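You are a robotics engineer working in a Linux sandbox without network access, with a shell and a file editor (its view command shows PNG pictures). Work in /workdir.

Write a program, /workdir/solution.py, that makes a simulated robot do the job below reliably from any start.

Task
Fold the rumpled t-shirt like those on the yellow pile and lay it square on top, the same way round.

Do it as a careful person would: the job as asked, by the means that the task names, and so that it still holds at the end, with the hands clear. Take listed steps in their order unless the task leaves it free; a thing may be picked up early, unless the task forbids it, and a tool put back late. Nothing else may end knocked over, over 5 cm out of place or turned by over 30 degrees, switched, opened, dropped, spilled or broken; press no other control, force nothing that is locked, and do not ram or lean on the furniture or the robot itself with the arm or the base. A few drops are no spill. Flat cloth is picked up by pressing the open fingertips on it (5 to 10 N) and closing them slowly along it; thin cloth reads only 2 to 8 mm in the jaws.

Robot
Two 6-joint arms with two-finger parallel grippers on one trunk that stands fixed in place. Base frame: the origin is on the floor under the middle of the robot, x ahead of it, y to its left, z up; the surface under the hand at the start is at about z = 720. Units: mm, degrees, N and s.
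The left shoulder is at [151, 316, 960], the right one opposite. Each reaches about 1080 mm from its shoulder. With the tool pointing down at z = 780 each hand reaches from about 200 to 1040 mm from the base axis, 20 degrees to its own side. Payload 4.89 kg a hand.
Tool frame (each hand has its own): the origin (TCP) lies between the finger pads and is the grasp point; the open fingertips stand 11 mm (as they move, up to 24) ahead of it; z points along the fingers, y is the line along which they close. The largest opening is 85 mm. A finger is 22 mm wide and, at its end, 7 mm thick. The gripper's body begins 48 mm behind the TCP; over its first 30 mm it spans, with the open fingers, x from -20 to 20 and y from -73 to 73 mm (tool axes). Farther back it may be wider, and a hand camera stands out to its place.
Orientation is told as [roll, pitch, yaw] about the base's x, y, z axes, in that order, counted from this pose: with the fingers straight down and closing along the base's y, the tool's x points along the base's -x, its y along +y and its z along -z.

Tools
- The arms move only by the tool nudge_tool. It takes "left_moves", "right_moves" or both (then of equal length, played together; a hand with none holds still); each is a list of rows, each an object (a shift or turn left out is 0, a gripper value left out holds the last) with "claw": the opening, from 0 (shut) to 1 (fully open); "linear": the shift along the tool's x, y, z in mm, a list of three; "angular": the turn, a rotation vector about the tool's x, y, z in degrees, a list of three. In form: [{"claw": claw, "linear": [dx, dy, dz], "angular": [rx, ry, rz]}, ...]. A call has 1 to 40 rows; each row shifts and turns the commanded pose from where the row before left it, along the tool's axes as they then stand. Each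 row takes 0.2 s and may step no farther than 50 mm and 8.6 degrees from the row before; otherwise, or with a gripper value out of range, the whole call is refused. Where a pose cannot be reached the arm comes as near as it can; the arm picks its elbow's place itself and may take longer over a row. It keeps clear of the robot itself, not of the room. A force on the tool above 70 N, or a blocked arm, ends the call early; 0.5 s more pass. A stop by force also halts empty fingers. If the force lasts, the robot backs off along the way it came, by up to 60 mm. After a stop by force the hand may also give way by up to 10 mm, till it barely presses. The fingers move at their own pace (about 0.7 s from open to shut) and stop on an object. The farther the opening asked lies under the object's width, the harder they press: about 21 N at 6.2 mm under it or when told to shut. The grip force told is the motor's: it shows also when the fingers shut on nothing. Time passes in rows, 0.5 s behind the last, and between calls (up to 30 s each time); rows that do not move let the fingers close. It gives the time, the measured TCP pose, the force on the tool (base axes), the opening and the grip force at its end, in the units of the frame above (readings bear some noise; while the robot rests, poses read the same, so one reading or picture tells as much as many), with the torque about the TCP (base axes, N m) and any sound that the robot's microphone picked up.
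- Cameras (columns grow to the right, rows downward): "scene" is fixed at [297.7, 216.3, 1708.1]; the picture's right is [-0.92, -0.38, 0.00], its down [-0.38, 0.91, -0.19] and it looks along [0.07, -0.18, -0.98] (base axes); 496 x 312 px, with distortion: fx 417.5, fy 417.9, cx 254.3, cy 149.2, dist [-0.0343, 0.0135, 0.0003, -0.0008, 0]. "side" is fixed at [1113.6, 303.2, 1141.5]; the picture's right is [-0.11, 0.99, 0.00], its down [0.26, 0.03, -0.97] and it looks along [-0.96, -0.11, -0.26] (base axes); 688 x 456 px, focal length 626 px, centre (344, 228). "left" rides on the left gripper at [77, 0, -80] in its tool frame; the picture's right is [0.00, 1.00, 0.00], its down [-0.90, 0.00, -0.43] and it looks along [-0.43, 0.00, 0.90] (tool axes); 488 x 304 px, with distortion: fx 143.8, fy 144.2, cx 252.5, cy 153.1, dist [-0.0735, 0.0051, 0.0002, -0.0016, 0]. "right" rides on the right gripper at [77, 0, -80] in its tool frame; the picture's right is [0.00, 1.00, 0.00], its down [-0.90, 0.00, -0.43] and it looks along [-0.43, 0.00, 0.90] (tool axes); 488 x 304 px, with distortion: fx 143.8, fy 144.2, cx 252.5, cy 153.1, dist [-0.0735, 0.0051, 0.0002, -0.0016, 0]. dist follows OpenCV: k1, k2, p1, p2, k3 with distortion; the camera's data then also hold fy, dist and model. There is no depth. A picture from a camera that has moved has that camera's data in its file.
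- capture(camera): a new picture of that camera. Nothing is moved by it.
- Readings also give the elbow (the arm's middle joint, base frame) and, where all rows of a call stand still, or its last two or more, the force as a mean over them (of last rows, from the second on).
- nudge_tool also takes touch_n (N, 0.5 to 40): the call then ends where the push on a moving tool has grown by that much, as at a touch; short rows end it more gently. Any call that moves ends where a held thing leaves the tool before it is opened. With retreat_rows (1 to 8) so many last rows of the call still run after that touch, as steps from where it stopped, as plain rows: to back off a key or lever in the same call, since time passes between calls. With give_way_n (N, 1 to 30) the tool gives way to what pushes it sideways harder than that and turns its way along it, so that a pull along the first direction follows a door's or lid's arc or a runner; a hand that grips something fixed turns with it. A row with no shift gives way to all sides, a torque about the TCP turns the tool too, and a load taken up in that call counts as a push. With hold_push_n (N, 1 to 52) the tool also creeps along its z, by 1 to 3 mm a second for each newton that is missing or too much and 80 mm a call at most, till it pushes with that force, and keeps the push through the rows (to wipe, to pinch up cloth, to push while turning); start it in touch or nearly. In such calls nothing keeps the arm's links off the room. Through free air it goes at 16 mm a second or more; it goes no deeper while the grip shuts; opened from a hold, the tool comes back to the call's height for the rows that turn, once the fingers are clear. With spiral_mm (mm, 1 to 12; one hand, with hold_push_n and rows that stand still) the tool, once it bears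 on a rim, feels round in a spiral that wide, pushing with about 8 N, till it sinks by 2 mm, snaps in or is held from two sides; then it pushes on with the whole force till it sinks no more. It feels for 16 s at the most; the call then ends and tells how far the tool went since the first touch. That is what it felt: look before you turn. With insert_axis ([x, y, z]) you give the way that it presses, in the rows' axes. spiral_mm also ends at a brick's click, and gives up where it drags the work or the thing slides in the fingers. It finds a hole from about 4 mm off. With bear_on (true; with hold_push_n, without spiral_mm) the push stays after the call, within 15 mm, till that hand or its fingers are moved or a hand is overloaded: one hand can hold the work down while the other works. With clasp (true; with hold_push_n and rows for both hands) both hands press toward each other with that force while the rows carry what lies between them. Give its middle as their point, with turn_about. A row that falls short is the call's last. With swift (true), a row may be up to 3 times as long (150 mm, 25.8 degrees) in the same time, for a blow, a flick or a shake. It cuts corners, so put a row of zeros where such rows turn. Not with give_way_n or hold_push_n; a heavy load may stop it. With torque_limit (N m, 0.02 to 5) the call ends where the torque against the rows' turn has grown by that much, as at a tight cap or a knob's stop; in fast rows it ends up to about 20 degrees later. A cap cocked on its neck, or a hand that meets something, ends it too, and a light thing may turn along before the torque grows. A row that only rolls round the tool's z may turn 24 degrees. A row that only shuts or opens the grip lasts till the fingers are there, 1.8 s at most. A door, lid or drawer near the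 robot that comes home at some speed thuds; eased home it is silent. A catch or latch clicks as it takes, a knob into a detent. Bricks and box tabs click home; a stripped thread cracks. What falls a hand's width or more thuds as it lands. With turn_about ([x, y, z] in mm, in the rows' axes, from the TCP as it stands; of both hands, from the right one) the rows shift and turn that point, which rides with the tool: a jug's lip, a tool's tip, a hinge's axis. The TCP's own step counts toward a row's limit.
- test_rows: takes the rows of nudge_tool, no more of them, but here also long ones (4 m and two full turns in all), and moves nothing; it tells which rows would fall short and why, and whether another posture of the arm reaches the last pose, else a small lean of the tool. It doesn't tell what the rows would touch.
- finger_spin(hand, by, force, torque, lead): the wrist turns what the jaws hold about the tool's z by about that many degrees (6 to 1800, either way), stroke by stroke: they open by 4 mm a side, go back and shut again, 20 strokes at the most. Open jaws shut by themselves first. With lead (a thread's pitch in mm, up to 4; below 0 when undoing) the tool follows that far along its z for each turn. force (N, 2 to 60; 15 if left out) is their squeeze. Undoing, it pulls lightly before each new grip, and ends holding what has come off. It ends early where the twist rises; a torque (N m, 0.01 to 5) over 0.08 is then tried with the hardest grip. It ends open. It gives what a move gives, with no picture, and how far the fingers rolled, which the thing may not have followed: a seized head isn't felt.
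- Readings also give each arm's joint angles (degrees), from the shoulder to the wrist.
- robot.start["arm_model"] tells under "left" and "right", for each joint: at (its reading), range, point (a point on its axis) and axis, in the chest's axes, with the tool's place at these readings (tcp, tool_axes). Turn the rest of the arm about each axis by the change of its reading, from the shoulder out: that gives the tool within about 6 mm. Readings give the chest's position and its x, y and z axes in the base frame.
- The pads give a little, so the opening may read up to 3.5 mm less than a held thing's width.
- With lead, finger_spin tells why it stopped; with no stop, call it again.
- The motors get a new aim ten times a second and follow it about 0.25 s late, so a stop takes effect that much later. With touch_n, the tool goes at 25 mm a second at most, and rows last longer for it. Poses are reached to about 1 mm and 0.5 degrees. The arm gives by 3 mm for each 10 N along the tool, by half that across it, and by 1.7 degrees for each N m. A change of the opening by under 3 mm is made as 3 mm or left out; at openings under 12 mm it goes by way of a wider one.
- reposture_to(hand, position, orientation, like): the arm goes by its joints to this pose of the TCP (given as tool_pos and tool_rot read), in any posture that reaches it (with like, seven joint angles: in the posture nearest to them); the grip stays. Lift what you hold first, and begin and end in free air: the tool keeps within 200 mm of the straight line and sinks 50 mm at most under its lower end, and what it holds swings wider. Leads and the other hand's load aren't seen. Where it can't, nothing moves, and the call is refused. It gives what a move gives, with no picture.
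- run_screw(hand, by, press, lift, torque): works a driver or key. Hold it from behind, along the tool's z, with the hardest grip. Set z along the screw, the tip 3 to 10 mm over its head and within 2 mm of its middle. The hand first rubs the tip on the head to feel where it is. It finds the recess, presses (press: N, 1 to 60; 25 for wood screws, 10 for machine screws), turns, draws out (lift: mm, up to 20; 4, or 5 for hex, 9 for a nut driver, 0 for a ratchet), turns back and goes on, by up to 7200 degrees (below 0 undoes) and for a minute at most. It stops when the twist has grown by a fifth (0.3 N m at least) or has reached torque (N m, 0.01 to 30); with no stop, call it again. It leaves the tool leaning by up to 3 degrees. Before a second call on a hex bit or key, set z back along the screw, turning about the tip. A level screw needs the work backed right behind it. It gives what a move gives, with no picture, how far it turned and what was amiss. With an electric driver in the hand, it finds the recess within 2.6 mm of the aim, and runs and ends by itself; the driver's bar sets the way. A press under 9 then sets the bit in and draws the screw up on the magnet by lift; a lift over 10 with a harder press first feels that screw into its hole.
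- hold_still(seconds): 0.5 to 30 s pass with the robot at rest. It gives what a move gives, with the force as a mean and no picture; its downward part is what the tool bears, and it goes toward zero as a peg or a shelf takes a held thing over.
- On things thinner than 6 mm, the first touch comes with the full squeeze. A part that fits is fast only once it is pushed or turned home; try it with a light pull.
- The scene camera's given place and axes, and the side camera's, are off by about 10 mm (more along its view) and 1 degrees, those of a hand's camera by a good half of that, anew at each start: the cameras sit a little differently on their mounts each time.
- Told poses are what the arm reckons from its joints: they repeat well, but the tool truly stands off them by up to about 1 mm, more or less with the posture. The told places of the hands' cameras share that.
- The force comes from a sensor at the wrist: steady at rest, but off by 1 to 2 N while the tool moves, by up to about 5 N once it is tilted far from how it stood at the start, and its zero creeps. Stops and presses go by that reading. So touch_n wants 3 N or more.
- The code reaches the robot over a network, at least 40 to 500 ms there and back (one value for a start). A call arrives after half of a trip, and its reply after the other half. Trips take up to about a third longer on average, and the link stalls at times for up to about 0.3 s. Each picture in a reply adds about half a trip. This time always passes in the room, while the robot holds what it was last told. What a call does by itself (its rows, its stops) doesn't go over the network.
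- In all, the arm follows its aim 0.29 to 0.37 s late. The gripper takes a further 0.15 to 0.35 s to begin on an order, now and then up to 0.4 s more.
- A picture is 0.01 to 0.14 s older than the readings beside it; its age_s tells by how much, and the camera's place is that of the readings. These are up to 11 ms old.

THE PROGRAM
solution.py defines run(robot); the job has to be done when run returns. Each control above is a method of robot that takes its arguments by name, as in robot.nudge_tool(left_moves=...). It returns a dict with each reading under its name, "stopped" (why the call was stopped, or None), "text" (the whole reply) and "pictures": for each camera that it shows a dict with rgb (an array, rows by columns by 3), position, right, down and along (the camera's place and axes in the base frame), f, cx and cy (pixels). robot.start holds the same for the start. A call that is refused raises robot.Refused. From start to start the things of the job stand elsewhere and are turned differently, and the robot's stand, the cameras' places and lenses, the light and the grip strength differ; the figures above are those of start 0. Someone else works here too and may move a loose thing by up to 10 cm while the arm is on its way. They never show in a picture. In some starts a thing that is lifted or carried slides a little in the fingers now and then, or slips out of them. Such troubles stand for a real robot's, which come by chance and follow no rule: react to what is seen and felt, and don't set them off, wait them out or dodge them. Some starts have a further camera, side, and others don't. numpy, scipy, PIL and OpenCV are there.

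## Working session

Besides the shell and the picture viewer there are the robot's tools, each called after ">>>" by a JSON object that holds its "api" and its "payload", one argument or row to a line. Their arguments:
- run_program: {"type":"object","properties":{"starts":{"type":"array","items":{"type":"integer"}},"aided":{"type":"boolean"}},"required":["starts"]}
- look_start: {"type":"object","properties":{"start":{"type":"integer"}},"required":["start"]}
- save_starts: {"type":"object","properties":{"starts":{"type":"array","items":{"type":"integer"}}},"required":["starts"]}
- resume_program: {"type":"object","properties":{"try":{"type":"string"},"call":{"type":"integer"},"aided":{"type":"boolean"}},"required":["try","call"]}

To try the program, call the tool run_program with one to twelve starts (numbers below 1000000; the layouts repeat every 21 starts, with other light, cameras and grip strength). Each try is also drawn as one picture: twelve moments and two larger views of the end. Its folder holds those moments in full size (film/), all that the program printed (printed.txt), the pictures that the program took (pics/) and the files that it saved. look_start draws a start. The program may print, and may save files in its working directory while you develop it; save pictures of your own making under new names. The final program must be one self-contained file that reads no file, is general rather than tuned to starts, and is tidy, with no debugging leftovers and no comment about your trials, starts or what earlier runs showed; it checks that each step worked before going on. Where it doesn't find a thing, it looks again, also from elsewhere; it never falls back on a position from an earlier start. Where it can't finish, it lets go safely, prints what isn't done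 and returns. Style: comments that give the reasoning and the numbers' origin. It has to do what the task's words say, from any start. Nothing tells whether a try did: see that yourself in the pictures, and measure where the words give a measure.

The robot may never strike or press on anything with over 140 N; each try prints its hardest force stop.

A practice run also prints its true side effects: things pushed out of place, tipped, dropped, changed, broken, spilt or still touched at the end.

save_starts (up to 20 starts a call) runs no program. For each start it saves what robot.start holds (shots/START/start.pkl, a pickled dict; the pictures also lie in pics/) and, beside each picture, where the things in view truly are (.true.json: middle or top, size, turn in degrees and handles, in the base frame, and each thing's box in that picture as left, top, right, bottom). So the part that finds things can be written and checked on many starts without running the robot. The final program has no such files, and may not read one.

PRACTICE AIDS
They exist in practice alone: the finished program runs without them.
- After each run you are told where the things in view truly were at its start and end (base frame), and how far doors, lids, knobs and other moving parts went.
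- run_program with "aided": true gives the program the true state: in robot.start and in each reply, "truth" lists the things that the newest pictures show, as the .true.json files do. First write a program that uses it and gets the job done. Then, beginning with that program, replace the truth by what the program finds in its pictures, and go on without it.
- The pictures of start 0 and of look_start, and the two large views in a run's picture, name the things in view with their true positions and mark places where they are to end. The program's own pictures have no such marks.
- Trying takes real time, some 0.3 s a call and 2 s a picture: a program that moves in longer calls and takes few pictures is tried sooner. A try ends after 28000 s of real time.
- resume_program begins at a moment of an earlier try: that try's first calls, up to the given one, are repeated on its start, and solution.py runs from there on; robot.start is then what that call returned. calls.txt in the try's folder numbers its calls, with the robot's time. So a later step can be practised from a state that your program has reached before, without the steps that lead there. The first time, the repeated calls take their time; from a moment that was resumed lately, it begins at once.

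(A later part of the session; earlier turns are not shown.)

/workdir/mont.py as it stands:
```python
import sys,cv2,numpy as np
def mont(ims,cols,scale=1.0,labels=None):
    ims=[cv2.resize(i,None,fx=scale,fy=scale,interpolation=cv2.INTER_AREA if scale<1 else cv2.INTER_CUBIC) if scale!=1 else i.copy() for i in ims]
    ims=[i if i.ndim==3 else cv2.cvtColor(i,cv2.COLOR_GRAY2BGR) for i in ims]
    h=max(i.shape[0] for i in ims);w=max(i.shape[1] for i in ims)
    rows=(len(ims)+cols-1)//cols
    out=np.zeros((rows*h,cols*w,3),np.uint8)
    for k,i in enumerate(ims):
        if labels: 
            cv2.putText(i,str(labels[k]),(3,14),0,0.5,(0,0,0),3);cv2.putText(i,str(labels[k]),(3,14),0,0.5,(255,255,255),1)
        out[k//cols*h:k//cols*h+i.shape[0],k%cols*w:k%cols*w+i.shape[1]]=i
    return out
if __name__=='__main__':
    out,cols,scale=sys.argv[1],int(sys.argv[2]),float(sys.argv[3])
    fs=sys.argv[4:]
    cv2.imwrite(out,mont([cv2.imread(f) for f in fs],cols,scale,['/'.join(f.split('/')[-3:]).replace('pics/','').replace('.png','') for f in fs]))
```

```bash
cd /workdir; cat dev/var.py dev/wrap.py dev/resume.py dev/exp.py; wc -c dev/states.py; cat mock.py; cat mockall.sh
```

```text
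DEV_LIMIT=600
SCAN=True
FRESH=None


# ======================= development wrapper =======================
import time as _time, pickle as _pickle, sys as _sys, traceback as _tb
_LOG=open('log.txt','a')
def log(*a): print(*a,file=_LOG,flush=True)
def _stack():
    f=_sys._getframe(2); names=[]
    while f:
        n=f.f_code.co_name
        if f.f_code.co_filename==_stack.__code__.co_filename and n not in('run','_run','send','<listcomp>','<dictcomp>','capture','picture','<lambda>','call','traced','<module>'): names.append(n)
        f=f.f_back
    return names[::-1]
def _i(a): return str(np.round(a).astype(int).tolist()).replace(' ','')
class Spy:
    def __init__(s,r):
        s.r=r; s.start=r.start; s.Refused=r.Refused; s.n=0; s.t0=_time.time(); s.truth=r.start.get('truth') or []; s.o=r.start; s.job=None
    def shirt(s):
        for t in s.truth:
            if t['name']=='tour t-shirt': return t
    def nudge_tool(s,**k):
        o=s.r.nudge_tool(**k); s.n+=1; s.o=o
        n=max(len(k.get(h+'_moves',[])) for h in HANDS)
        log(f"#{s.n} {'.'.join(_stack()[-3:])}[{n}] t={o['t']} w={_time.time()-s.t0:.0f}",(o.get('stopped') or '')[:60],*[f"{h[0]}:{_i(o[h+'_tool_pos'])}{_i(o[h+'_tool_rot'])} o{o[h+'_opening']} F{_i(o[h+'_contact_force'])}" for h in HANDS if h+'_moves' in k])
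        extra=[l[:200] for l in o['text'].split('\n') if not l.startswith(('stop','t:','left_','right_','chest','left joints','right joints','taken'))]
        if extra: log('    !!',extra)
        return o
    def capture(s,camera,tag=None):
        o=s.r.capture(camera=camera); s.n+=1; s.truth=o.get('truth') or []
        st=[n for n in _stack() if n not in('view_over','look','views_of_print','insist')]; tag=tag or (st[-1] if st else 'end'); t=s.shirt()
        log(f'#{s.n} LOOK {camera} {tag}',_i(np.array(t['own_corners']+[t['neck']])) if t else '',t['lies_open'] if t else '',t['top_z'] if t else '')
        p=o['pictures'][camera]
        _pickle.dump(dict(p=remounted(p,s.job.mounts[camera]) if camera in HANDS else p,truth=s.truth,table=s.job.table and (s.job.table.angle,s.job.table.edges),pile=s.job.pile and (s.job.pile.frame.origin,s.job.pile.frame.angle,s.job.pile.length,s.job.pile.width,s.job.pile.top),mounts=s.job.mounts),open(f'look_{s.n:03d}_{tag}_{camera}.pkl','wb'))
        return o
def _trace(cls,name,fmt=None):
    f=getattr(cls,name)
    def traced(self,*a,**k):
        try: r=f(self,*a,**k)
        except Setback as e:
            log(f'  <{name}> SETBACK',e); raise
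        if fmt: log(f'  <{name}>',fmt(self,r,*a))
        return r
    setattr(cls,name,traced)
_trace(Hands,'tauten',lambda s,r,*a:round(r))
_trace(Hands,'pinch')
_trace(Hands,'move')
_trace(Hands,'assign',lambda s,r,*a:(round(r[1]) if r[0] else None,r[0] and {h:(_i(t[0].tip),round(t[0].yaw),_i(t[-1].tip)) for h,t in r[0].items()}))
_trace(Job,'survey',lambda s,r,*a:(round(s.table.angle,1),_i(s.table.edges),{h:np.round(m,1).tolist() for h,m in s.mounts.items()},'pile',_i(s.pile.frame.origin),round(s.pile.frame.angle,1),round(s.pile.length),round(s.pile.width),s.pile.top))
_trace(Job,'place',lambda s,r,*a:(_i(r.origin),round(r.angle)))
_trace(Outline,'hem',lambda s,r:r and (_i(r.origin),round(r.angle,1),'spread',s.is_spread(r),'up',s.is_face_up(r),'ink',s.print_area,'area',s.area))
_trace(Outline,'sleeves',lambda s,r:r and _i(r))
_trace(Outline,'side_edge',lambda s,r,f,*a:(np.round(f.local(np.array([r[0].point(30,0),r[0].point(400,0)]))[:,1]).tolist(),round(r[1])))
_trace(Job,'check_pile',lambda s,r:(_i(s.pile.frame.origin),round(s.pile.frame.angle,1),round(s.pile.length),round(s.pile.width),s.pile.top,_i(s.pile.emblem)))
_trace(Job,'fault_on_pile',lambda s,r:(r,'h,agree,match,along,across,angle,beyond',np.round(s.seen,2).tolist()))
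for _n in('slide_pile','take_off_pile','fold_side','fold_in_half','stack','flatten','stretch_out','take'): _trace(Job,_n)
_fit=fit_box
def fit_box(points,frame,top):
    b=_fit(points,frame,top); l=b.frame.local(points); us=np.linspace(-b.length/2+25,b.length/2-45,4)
    log('  <box>',_i(b.frame.origin),round(b.frame.angle,1),round(b.length),round(b.width),'out',round(b.distance(points).max()),'widths',_i(np.nan_to_num(edge_profile(l,1,1,us)-edge_profile(l,1,-1,us))))
    return b
_HEAPS={374:0,443:1,391:2,361:3,527:4,449:5,413:6,353:7,467:8,375:9,363:10,399:11,394:12,400:13,370:14,423:15,397:16,373:17,421:18,478:19,479:20}
_run=run
def _piles(spy): log('PILE',[(_i(x['centre']),x['yaw']) for x in spy.truth if x['name'].startswith('folded')])
def run(robot):
    global TIME_LIMIT
    spy=Spy(robot); t=spy.shirt()
    layout=t and _HEAPS.get(int(round(t['centre'][0])))
    log('layout',layout); TIME_LIMIT=DEV_LIMIT
    init=Job.__init__
    def _init(self,r): init(self,r); spy.job=self
    Job.__init__=_init
    fault=Job.fault_on_pile
    def _fault(self):
        r=fault(self); print(round(spy.o['t']),r,np.round(self.seen,2).tolist()); _piles(spy)
        if SCAN: scan(self,spy,self.pile.frame.origin,790)
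        return r
    Job.fault_on_pile=_fault
    try:
        if FRESH and layout in (4,8): FRESH(Job(spy),spy)
        else: _run(spy)
    except Exception:
        log(_tb.format_exc()); print(_tb.format_exc()[-400:])

_full=run
def run(robot):
    if robot.start['t']<1: return _full(robot)
    st=STATES[min(STATES,key=lambda t:abs(t-robot.start['t']))]
    spy=Spy(robot); spy.start=dict(robot.start)
    log('resumed',st['name'],robot.start['t'],list(robot.start))
    if 'arm_model' not in spy.start:
        spy.start['arm_model']={h:{'point':[[60,420*SIDE[h],0]]} for h in HANDS}; spy.start['chest position']=[0,0,960]
    job=spy.job=Job(spy)
    job.table=Table.__new__(Table); job.table.angle,job.table.edges=st['table'][0],vec(*st['table'][1])
    job.pile=Folded(Frame(*st['pile'][:2]),*st['pile'][2:]); job.pile.emblem=vec(-20,8); job.mounts={h:vec(*m) for h,m in st['mounts'].items()}
    job.shirt_at=vec(*st['shirt'])
    try: experiment(job,spy,st['name'])
    except Exception: log(_tb.format_exc()); print(_tb.format_exc()[-600:])
def peek(spy,tag,cam='side'):
    try: spy.capture(cam,tag)
    except Exception as e: log('no',cam,e)
def finish(job,spy):
    job.fault_on_pile(); print(np.round(job.seen,2).tolist())
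    log('PILE',[(_i(x['centre']),x['yaw']) for x in spy.truth if x['name'].startswith('folded')])
    peek(spy,'end')
def low_views(job,spy,frame,z,h='right'):
    job.hands.travel({h:Way(at_height(frame.point(30,190),z+15),frame.angle+90,lean_to(-frame.v,55),claw=1.)}); spy.capture(h,'low')
def pat(job,spy,spots,z,force=8):
    hands=job.hands
    for s in spots:
        hands.travel({h:w._replace(tip=at_height(w.tip,z+50)) for h,w in s.items()})
        hands.move({h:[w._replace(tip=at_height(w.tip,z))] for h,w in s.items()})
        hands.send({h:[{}]*2 for h in s},hold_push_n=force)
        for h in s: hands.at[h]=hands.at[h]._replace(tip=hands.tip(h))
        hands.move({h:[hands.shifted(h,z=50)] for h in s})
def scan(job,spy,middle,z,tag='scan'):
    h='left' if middle[1]>0 else 'right'
    if middle[0]>700: return
    for d in ((-25,85),(10,0),(-25,-85)):
        job.hands.travel({h:job.viewpoint(middle+d,z+275),OTHER[h]:job.hands.parked(OTHER[h])}); spy.capture(h,tag)

def experiment(job,spy,name): pass
def far_test(job,spy):
    hands=job.hands
    job.survey(); _piles(spy)
    p=job.pile; spot=p.frame.point(-30,45)
    force=25 if p.frame.angle>90 else 8
    out=unit(spot-hands.arms['right'].base[:2])
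    w=Way(at_height(spot,p.top+8),bearing(out),claw=1.)
    hands.travel({'right':w._replace(tip=w.tip+vec(0,0,80)),'left':hands.parked('left')})
    hands.move({'right':[w]})
    hands.send({'right':[{}]*4},hold_push_n=force); hands.at['right']=hands.at['right']._replace(tip=hands.tip('right'))
    for k in range(3):
        rows=[{'linear':(hands.axes('right').T@at_height(-5*out,0)).tolist()}]*5
        hands.send({'right':rows},hold_push_n=force); spy.capture('right'); _piles(spy)
    hands.at['right']=hands.at['right']._replace(tip=hands.tip('right'))
    hands.move({'right':[hands.shifted('right',z=120)]}); spy.capture('right'); _piles(spy)
FRESH=far_test
1219 dev/states.py
"""Kinematic stand-in: scripted shirt shapes, only to catch exceptions and bad plans."""
import sys,os,pickle,glob,time,json
import numpy as np, cv2
from scipy.spatial.transform import Rotation as Rot
os.makedirs('/workdir/tmp/mock',exist_ok=True); os.chdir('/workdir/tmp/mock')
for f in glob.glob('*'): os.remove(f)
sys.path.insert(0,'/workdir'); import solution as S
from solution import *
lay=int(sys.argv[1]); FACE=int(sys.argv[2]) if len(sys.argv)>2 else 1
PILES={16:(345,-425,-5),17:(384,-359,-4),0:(370,-327,14),1:(470,-341,-1),13:(501,-318,-25),14:(528,-330,-23),19:(441,-379,8),2:(483,-317,8),3:(448,-402,18),5:(525,-384,-31),7:(457,-363,-31),9:(498,-394,-18),6:(464,-297,-1),10:(417,-288,0),11:(486,-316,3),12:(441,-314,-3),15:(473,-328,-16),18:(414,-307,-13),20:(562,-372,9),4:(1073,-74,81),8:(991,-91,104)}
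st=pickle.load(open(f'/workdir/shots/{lay}/start.pkl','rb'))
TB=S.Table([st['pictures'][h] for h in HANDS]); TB.calibrate([(h,st['pictures'][h]) for h in HANDS]); print('table',TB.edges.round())
if lay in(4,8): TB.edges[2]=TB.edges[0]+1250
else: TB.edges[1]=TB.edges[3]-1250
PF=Frame(PILES[lay][:2],PILES[lay][2])
half=[(0,172),(305,172),(300,212),(378,257),(435,165),(480,50)]
FLAT=half+[(u,-v) for u,v in half[::-1]]
def rect(u0,u1,v0,v1): return [(u0,v0),(u1,v0),(u1,v1),(u0,v1)]
class R:
    class Refused(Exception): pass
    def __init__(s):
        s.pos={h:np.array(st[h+'_tool_pos']) for h in HANDS}; s.R={h:Rot.from_euler('xyz',st[h+'_tool_rot'],degrees=True).as_matrix()@TOOL_DOWN for h in HANDS}
        s.op={h:85. for h in HANDS}; s.t=0; s.stage='heap'; s.up=bool(FACE); s.ptop=780; s.ends=None
        s.frame=Frame((420,200) if lay not in(4,8) else (500,-180),30); s.poly=[(150,0),(60,90),(-100,80),(-120,-70),(40,-90)]; s.ink=[]
        s.start=dict(st); s.start.update(s.read()); s.start['pictures']={h:s.render(h) for h in HANDS}; s.ntaut=0
        s.start['truth']=[dict(name='tour t-shirt',centre=[{v:k for k,v in S._HEAPS.items()}[lay],0,0])] if hasattr(S,'_HEAPS') else []
    def read(s,stopped=None):
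        o=dict(t=round(s.t,1),stopped=stopped,text='t: 0',pictures={})
        for h in HANDS:
            o[h+'_tool_pos']=s.pos[h].round(1).tolist(); o[h+'_tool_rot']=Rot.from_matrix(s.R[h]@TOOL_DOWN).as_euler('xyz',degrees=True).round(1).tolist(); o[h+'_opening']=s.op[h]; o[h+'_contact_force']=[0,0,0]
        return o
    def tip(s,h): return s.pos[h]+24*s.R[h][:,2]
    def nudge_tool(s,touch_n=None,hold_push_n=None,clasp=None,**k):
        global PF
        if clasp:
            for h in HANDS: s.pos[h]=s.pos[h]+0
            a=s.tip('left')-s.tip('right'); e=unit(a)*(np.linalg.norm(a)-250)/2; s.pos['left']=s.pos['left']-e; s.pos['right']=s.pos['right']+e
            F0=Frame((s.tip('left')+s.tip('right'))[:2]/2,bearing(a))
        assert len({len(r) for r in k.values()})==1
        stop=None; held=[h for h in HANDS if s.op[h]<5]; tips={h:s.tip(h) for h in HANDS}
        worst=(999,)
        for i in range(len(next(iter(k.values())))):
            if i: worst=min(worst,s.gap()+(i,))
            for key,rows in k.items():
                h=key.split('_')[0]; assert 1<=len(rows)<=40; json.dumps(rows); r=rows[i]
                l=np.array(r.get('linear',[0,0,0.]));a=np.array(r.get('angular',[0,0,0.])); assert np.linalg.norm(l)<=50 and np.linalg.norm(a)<=8.6,(l,a)
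                s.pos[h]=s.pos[h]+s.R[h]@l; s.R[h]=s.R[h]@Rot.from_rotvec(a,degrees=True).as_matrix()
                if 'claw' in r: assert 0<=r['claw']<=1; s.op[h]=max(r['claw']*85,2.)
        worst=min(worst,s.gap()+(i,))
        if worst[0]<30: S.log('   TIGHT',worst); print('TIGHT',[f.name for f in __import__('traceback').extract_stack() if 'solution' in f.filename and f.name not in('traced','run','work','attempt','send','nudge_tool')],worst)
        s.t+=.2*len(rows)+.8+4*bool(hold_push_n)
        fn=[f.name for f in __import__('traceback').extract_stack()]
        if clasp:
            F1=Frame((s.tip('left')+s.tip('right'))[:2]/2,bearing(s.tip('left')-s.tip('right'))); PF=Frame(F1.point(*F0.local(PF.origin)),PF.angle+F1.angle-F0.angle); print('pile',PF.origin.round(),round(PF.angle))
        if 'slide_pile' in fn: return s.read()
        if touch_n:
            s.ntaut+=1; span=(500 if s.ntaut==1 else 585) if 'stretch_out' in fn else 530 if 'lay_by_sleeves' in fn else 330
            m=(s.pos['left']+s.pos['right'])/2; d=unit(s.pos['left']-s.pos['right'])
            for h in HANDS: s.pos[h]=m+SIDE[h]*d*span/2
            stop='the force on the tool changed by as much as was asked'
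        if 'trail' in fn and len(held)==1:
            h=held[0]; s.frame=Frame(s.tip(h)[:2],bearing(s.tip(OTHER[h])-s.tip(h)-vec(68,0,0))); s.poly=[(100,40),(100,-40),(400,-50),(450,0),(400,60)]; s.ink=[]
        if len(held)==2 and s.op['left']>5:
            m=(tips['left']+tips['right'])[:2]/2; line=unit((tips['left']-tips['right'])[:2]); n=leftward(line)
            if 'lay' in fn:
                n=n*np.sign(n@(m-s.last)); f=Frame(m,bearing(-n))
                if 'stretch_out' in fn: s.frame=f; s.poly=[(0,295),(0,-295),(60,-290),(180,-190),(280,140),(190,170),(150,110)]; s.ink=[]
                elif 'lay_by_sleeves' in fn:
                    s.frame=Frame(f.point(370,0),f.angle+180); hf=[(0,172),(305,172),(340,230),(370,260)]; s.poly=hf+[(u,-v) for u,v in hf[::-1]]; s.ink=[] if s.up else [rect(330,360,-25,25)]
                else:
                    if s.turned_over(f): s.up=not s.up
                    s.frame=Frame(f.point(-15,0),f.angle); s.poly=FLAT; s.ink=[rect(320,400,-30,30)] if s.up else []
            elif 'stack' in fn: s.poly=None; s.ptop=805
            elif 'fold_side' in fn:
                sg=np.sign(s.frame.local(s.grab)[1]); s.poly=[(u,sg*min(sg*v,101)) for u,v in s.poly]
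            elif 'fold' in fn:
                s.poly=rect(245,476,-103,103)
        if hold_push_n and len(k)==2: s.grab=(s.tip('left')+s.tip('right'))[:2]/2; s.line0=(s.tip('left')-s.tip('right'))[:2]
        if 'take_off_pile' in fn: s.ptop=780
        if touch_n: s.last=(s.tip('left')+s.tip('right'))[:2]/2
        return s.read(stop)
    def gap(s):
        L=[]
        for h in HANDS:
            A=Arm(st,h); A.orientation=lambda w,h=h:s.R[h]; yaw=bearing(-s.R[h][:,0]); hd=A.heading(s.tip(h)); L.append(A.links(Way(s.tip(h),hd+wrap(yaw-hd))))
        g=segment_gaps(L[0][0],L[1][0])-Arm.RADII[:,None]-Arm.RADII[None]; i,j=np.unravel_index(g.argmin(),g.shape); N='shoulder upper fore w1 w2 hand jaws cam'.split()
        return min((round(g.min()),N[i]+'-'+N[j]),(round(L[0][1])+10,'left limit'),(round(L[1][1])+10,'right limit'))
    def turned_over(s,f): return np.sign(s.frame.v@s.line0)!=np.sign(f.v@(s.tip('left')-s.tip('right'))[:2])
    def render(s,h):
        v=dict(st['pictures'][h]); A=s.R[h]
        v.update(position=s.pos[h]+A@[77,0,-80],right=A@[0,1,0],down=A@unit(vec(-.9,0,-.43)),along=A@unit(vec(-.43,0,.9)))
        im=np.full((304*3,488*3,3),(120,100,100),np.uint8)
        def poly(P,z,c):
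            P=np.array(P,float); Q=np.concatenate([np.linspace(a,b,30) for a,b in zip(P,np.roll(P,-1,0))])
            c_=(on_plane(Q,z)-v['position'])@np.array([v['right'],v['down'],v['along']]).T; x=c_[:,:2]/np.maximum(c_[:,2:],1); r=np.linalg.norm(x,axis=1,keepdims=True); x*=np.minimum(1,2.9/r)
            W=v['position']+np.c_[x,np.ones(len(x))]@np.array([v['right'],v['down'],v['along']])*100
            cv2.fillPoly(im,[np.round((project(v,W)*3+1)*8).astype(np.int32)],c,shift=3)
        poly(TB.corners(),720,(100,150,115))
        if s.poly: poly([s.frame.point(*q) for q in s.poly],722,(210,160,60))
        for k in s.ink if s.poly else []: poly([s.frame.point(*q) for q in k],722,(70,60,60))
        for z in(730,750,772,s.ptop-8): poly([PF.point(*q) for q in rect(-116,116,-103,103)],z,(210,160,60))
        poly([PF.point(*q) for q in rect(-35,39,-24,40)],s.ptop,(70,60,60)); poly([PF.point(*q) for q in rect(-81,-45,-50,66)],s.ptop,(140,110,60))
        v['rgb']=cv2.resize(im,(488,304),interpolation=cv2.INTER_AREA); return v
    def capture(s,camera): s.t+=.3; return dict(s.read(),pictures={camera:s.render(camera)})
t=time.time(); r=R(); S.run(r); print('cpu',round(time.time()-t,1),'t',round(r.t))
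f=$1; shift
for l in "$@"; do echo "== $l $f"; python3 mock.py $l $f 2>&1 | grep -v "^table\|shoulders\|^The shirt\|^\[\|None$" | tail -6; grep -E "<assign>" tmp/mock/log.txt | sed 's/, .*//; s/.*(//' | tr '\n' ' '; grep "<place>" tmp/mock/log.txt | sed 's/.*>//' | tr -d "'\n"; echo; grep SETBACK tmp/mock/log.txt | head -3; if grep -q Traceback tmp/mock/log.txt; then break; fi; done
```

```bash
cd /workdir; ls runs | tail -30; ls shots/4 shots/4/pics; cat v.py | head -40; ls runs/017*
```

```text
009_start73
009_start74
009_start75
009_start76
009_start78
009_start79
009_start80
009_start81
009_start83
010_start63
011_start63
012_start63
013_start63
014_start63
015_start4
015_start8
016_start100
016_start103
016_start104
016_start84
016_start85
016_start86
016_start87
016_start89
016_start91
016_start93
016_start97
016_start98
017_start4
017_start8
shots/4:
pics
start.pkl

shots/4/pics:
000_left.json
000_left.png
000_left.true.json
000_right.json
000_right.png
000_right.true.json
000_scene.json
000_scene.png
000_scene.true.json
000_side.json
000_side.png
000_side.true.json
# usage: v.py out cols scale mode files...   mode: o (ortho) | raw | z (zoom on shirt) | p (zoom on pile)
import sys,pickle,cv2,numpy as np
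exec(''.join(open('/workdir/src/'+f).read() for f in('a_head.py','b_arm.py','c_eye.py')))
from mont import mont
out,cols,scale,mode=sys.argv[1],int(sys.argv[2]),float(sys.argv[3]),sys.argv[4]
ims=[];labs=[]
for f in sys.argv[5:]:
    d=pickle.load(open(f,'rb'));p=d['p']
    t=[x for x in d.get('truth') or [] if x['name']=='tour t-shirt']
    pts=np.array(t[0]['own_corners']+[t[0]['neck']]) if t else []
    if mode=='raw':
        im=p['rgb'][...,::-1].copy(); uv=project(p,pts) if len(pts) else []
    else:
        z=722;c=vec(560,20);r=(380,480);res=2
        if mode=='z': c=vec(*t[0]['centre'][:2]) if t else c; r=(290,290); res=1.5
        if mode=='p': c=d['pile'][0]; r=(190,190); res=1; z=790
        X,Y=np.meshgrid(np.arange(c[0]+r[0],c[0]-r[0],-res),np.arange(c[1]+r[1],c[1]-r[1],-res),indexing='ij')
        im=top_view(p,z,np.stack([X,Y],-1)).clip(0,255).astype(np.uint8)[...,::-1].copy()
        px=lambda q:((Y[0,0]-q[1])/res,(X[0,0]-q[0])/res)
        uv=[px(q) for q in pts]
        if mode=='p':
            P=Folded(Frame(*d['pile'][:2]),*d['pile'][2:]); cv2.polylines(im,[np.array([px(q) for q in P.corners()],np.int32)],True,(0,0,255),1)
    for q,n in zip(uv,'HHSSN'): cv2.putText(im,n,(int(q[0])-4,int(q[1])+4),0,0.4,(255,0,0),1)
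    ims.append(im);labs.append(f.replace('runs/','').replace('start','s').replace('.pkl','').replace('look_','').replace('_left','').replace('_right',''))
cv2.imwrite(out,mont(ims,cols,scale,labs))
runs/017_start4:
calls.txt
film
film.png
log.txt
look_002_survey_left.pkl
look_003_survey_right.pkl
look_005_survey_left.pkl
look_006_survey_right.pkl
look_008_survey_left.pkl
look_009_survey_right.pkl
look_011_survey_left.pkl
look_012_survey_right.pkl
look_014_find_pile_left.pkl
look_016_find_pile_right.pkl
look_021_far_test_right.pkl
look_023_far_test_right.pkl
look_025_far_test_right.pkl
look_027_far_test_right.pkl
pics
printed.txt
solution.py

runs/017_start8:
calls.txt
film
film.png
log.txt
look_002_survey_left.pkl
look_003_survey_right.pkl
look_005_survey_left.pkl
look_006_survey_right.pkl
look_008_survey_left.pkl
look_009_survey_right.pkl
look_011_survey_left.pkl
look_012_survey_right.pkl
look_014_find_pile_left.pkl
look_016_find_pile_right.pkl
look_021_far_test_right.pkl
look_023_far_test_right.pkl
look_025_far_test_right.pkl
look_027_far_test_right.pkl
pics
printed.txt
solution.py
```

```bash
cd /workdir; python3 - <<'E'
import cv2,numpy as np
from mont import mont
ims=[cv2.imread(f'shots/{s}/pics/000_{c}.png') for s in (4,8) for c in ('scene','left','right')]+[cv2.imread('shots/4/pics/000_side.png'),cv2.imread('shots/8/pics/000_side.png'),cv2.imread('shots/1/pics/000_left.png')]
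ims=[cv2.resize(i,(496,312)) for i in ims if i is not None]
cv2.imwrite('tmp/far.png',mont(ims,3,1.2,['']*len(ims)))
E
cat runs/017_start4/log.txt | cut -c1-220; cat runs/017_start8/log.txt | cut -c1-220 | tail -22
```

```text
layout 4
#1 survey.travel.move[7] t=3.0 w=2  l:[559,250,1104][0,0,0] o85.3 F[0,0,0] r:[560,-251,1104][0,0,0] o85.3 F[0,0,0]
#2 LOOK left survey [[612,-136,722],[526,-172,722],[491,-48,721],[599,-206,721],[428,-95,727]] 0.17 856.0
#3 LOOK right survey [[612,-136,722],[526,-172,722],[491,-48,721],[599,-206,721],[428,-95,727]] 0.17 856.0
#4 survey.travel.move[12] t=7.2 w=5  l:[521,250,1084][0,0,-90] o85.3 F[0,0,0] r:[520,-249,1084][0,0,90] o85.3 F[1,0,0]
#5 LOOK left survey [[612,-136,722],[526,-172,722],[491,-48,721],[599,-206,721],[428,-95,727]] 0.17 856.0
#6 LOOK right survey [[612,-136,722],[526,-172,722],[491,-48,721],[599,-206,721],[428,-95,727]] 0.17 856.0
#7 survey.travel.move[20] t=12.2 w=10  l:[520,280,1083][0,0,70] o85.3 F[0,0,0] r:[520,-281,1083][0,0,-70] o85.3 F[0,0,0]
#8 LOOK left survey [[612,-136,722],[526,-172,722],[491,-48,721],[599,-206,721],[428,-95,727]] 0.17 856.0
#9 LOOK right survey [[612,-136,722],[526,-172,722],[491,-48,721],[599,-206,721],[428,-95,727]] 0.17 856.0
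#10 survey.travel.move[9] t=15.1 w=13  l:[520,231,964][0,0,0] o85.3 F[0,0,0] r:[520,-230,964][0,0,0] o85.3 F[0,0,1]
#11 LOOK left survey [[612,-136,722],[526,-172,722],[491,-48,721],[599,-206,721],[428,-95,727]] 0.17 856.0
#12 LOOK right survey [[612,-136,722],[526,-172,722],[491,-48,721],[599,-206,721],[428,-95,727]] 0.17 856.0
#13 view_over.travel.move[19] t=23.2 w=21  l:[940,102,977][-4,19,147] o85.3 F[0,0,0] r:[379,-439,1083][0,0,0] o85.3 F[0,0,0]
#14 LOOK left find_pile [[612,-136,722],[526,-172,722],[491,-48,721],[599,-206,721],[428,-95,727]] 0.17 856.0
#15 view_over.travel.move[19] t=28.0 w=24  l:[379,440,1082][0,0,0] o85.3 F[0,0,0] r:[946,-119,978][4,20,-149] o85.3 F[-1,1,0]
#16 LOOK right find_pile [[612,-136,722],[526,-172,722],[491,-48,721],[599,-206,721],[428,-95,727]] 0.17 856.0
  <box> [1076,-77] 81.1 236 215 out 4 widths [198,210,217,218]
  <survey> (np.float64(0.0), '[311,-372,1351,332]', {'left': [0.6, 0.1, 0.2, -1.2, -3.7, 0.5], 'right': [0.4, 0.3, -0.4, 5.7, 3.8, 1.3]}, 'pile', '[1076,-77]', np.float64(81.1), 236, 215, np.float64(774.0))
PILE [('[1073,-74,772]', -9.0), ('[1078,-77,751]', -8.0), ('[1087,-71,730]', -10.0)]
#17 far_test.travel.move[21] t=33.4 w=28  l:[380,440,1084][0,0,0] o85.3 F[0,0,0] r:[1016,-104,883][0,-28,18] o85.3 F[-2,1,0]
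#18 far_test.move[2] t=34.5 w=29  r:[1017,-102,804][0,-24,18] o85.3 F[-1,1,0]
#19 far_test[4] t=36.2 w=31  r:[1023,-100,794][0,-24,18] o85.3 F[-4,0,4]
#20 far_test[5] t=37.9 w=35  r:[1004,-106,791][0,-24,18] o85.5 F[5,3,10]
#21 LOOK right far_test [[612,-136,722],[526,-172,722],[491,-48,721],[599,-206,721],[428,-95,727]] 0.17 856.0
PILE [('[1058,-78,769]', -8.0), ('[1063,-81,751]', -7.0), ('[1072,-75,730]', -10.0)]
#22 far_test[5] t=39.7 w=39  r:[983,-113,790][0,-25,18] o85.5 F[8,4,15]
#23 LOOK right far_test [[612,-136,722],[526,-172,722],[491,-48,721],[599,-206,721],[428,-95,727]] 0.17 856.0
PILE [('[1037,-85,769]', -8.0), ('[1042,-87,751]', -7.0), ('[1051,-82,730]', -10.0)]
#24 far_test[5] t=41.6 w=43  r:[960,-120,790][0,-25,18] o85.5 F[7,4,17]
#25 LOOK right far_test [[612,-136,722],[526,-172,722],[491,-48,721],[599,-206,721],[428,-95,727]] 0.17 856.0
PILE [('[1014,-92,769]', -8.0), ('[1019,-95,751]', -7.0), ('[1028,-89,730]', -10.0)]
#26 far_test.move[3] t=43.2 w=45  r:[962,-121,900][0,-16,18] o85.3 F[0,0,0]
#27 LOOK right far_test [[612,-136,722],[526,-172,722],[491,-48,721],[599,-206,721],[428,-95,727]] 0.17 856.0
PILE [('[1014,-92,772]', -8.0), ('[1019,-95,751]', -7.0), ('[1028,-89,730]', -10.0)]
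#13 view_over.travel.move[19] t=22.8 w=23  l:[885,83,980][-4,20,145] o85.3 F[-1,0,0] r:[380,-441,1082][0,0,0] o85.3 F[0,1,-1]
#14 LOOK left find_pile [[548,-261,722],[455,-259,722],[472,-132,721],[508,-319,721],[396,-149,727]] 0.17 856.0
#15 view_over.travel.move[19] t=27.6 w=27  l:[379,439,1082][0,0,0] o85.3 F[0,0,0] r:[883,-125,978][4,19,-148] o85.3 F[-1,0,-1]
#16 LOOK right find_pile [[548,-261,722],[455,-259,722],[472,-132,721],[508,-319,721],[396,-149,727]] 0.17 856.0
  <box> [995,-92] 103.9 237 217 out 3 widths [197,213,218,219]
  <survey> (np.float64(0.0), '[311,-372,1396,331]', {'left': [0.0, 0.0, 0.0, 0.0, 0.0, 0.0], 'right': [0.6, 0.1, -0.1, 0.7, 2.4, -9.7]}, 'pile', '[995,-92]', np.float64(103.9), 237, 217, np.float64(768.0))
PILE [('[991,-91,772]', 14.0), ('[986,-91,751]', 16.0), ('[990,-83,730]', 13.0)]
#17 far_test.travel.move[21] t=33.0 w=31  l:[381,440,1085][0,0,0] o85.3 F[0,0,0] r:[956,-134,880][0,-10,18] o85.3 F[0,0,0]
#18 far_test.move[2] t=34.1 w=32  r:[956,-133,800][0,-6,18] o85.3 F[0,1,0]
#19 far_test[4] t=35.6 w=34  r:[957,-132,789][0,-6,18] o85.7 F[-4,0,16]
#20 far_test[5] t=37.3 w=37  r:[940,-137,788][0,-7,18] o86.0 F[12,4,26]
#21 LOOK right far_test [[548,-261,722],[455,-259,722],[472,-132,721],[508,-319,721],[396,-149,727]] 0.17 856.0
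PILE [('[975,-96,768]', 14.0), ('[970,-96,751]', 15.0), ('[974,-89,730]', 13.0)]
#22 far_test[5] t=39.2 w=41  r:[918,-145,788][0,-7,18] o86.0 F[14,4,27]
#23 LOOK right far_test [[548,-261,722],[455,-259,722],[472,-132,721],[508,-319,721],[396,-149,727]] 0.17 856.0
PILE [('[952,-104,768]', 14.0), ('[947,-104,751]', 15.0), ('[951,-96,730]', 13.0)]
#24 far_test[5] t=41.0 w=45  r:[893,-153,788][0,-7,18] o86.0 F[14,5,27]
#25 LOOK right far_test [[548,-261,722],[455,-259,722],[472,-132,721],[508,-319,721],[396,-149,727]] 0.17 856.0
PILE [('[928,-112,768]', 14.0), ('[923,-112,751]', 15.0), ('[927,-104,730]', 13.0)]
#26 far_test.move[3] t=42.6 w=47  r:[892,-154,890][0,1,18] o85.3 F[0,0,0]
#27 LOOK right far_test [[548,-261,722],[455,-259,722],[472,-132,721],[508,-319,721],[396,-149,727]] 0.17 856.0
PILE [('[927,-112,772]', 14.0), ('[922,-113,751]', 15.0), ('[926,-105,730]', 13.0)]
```

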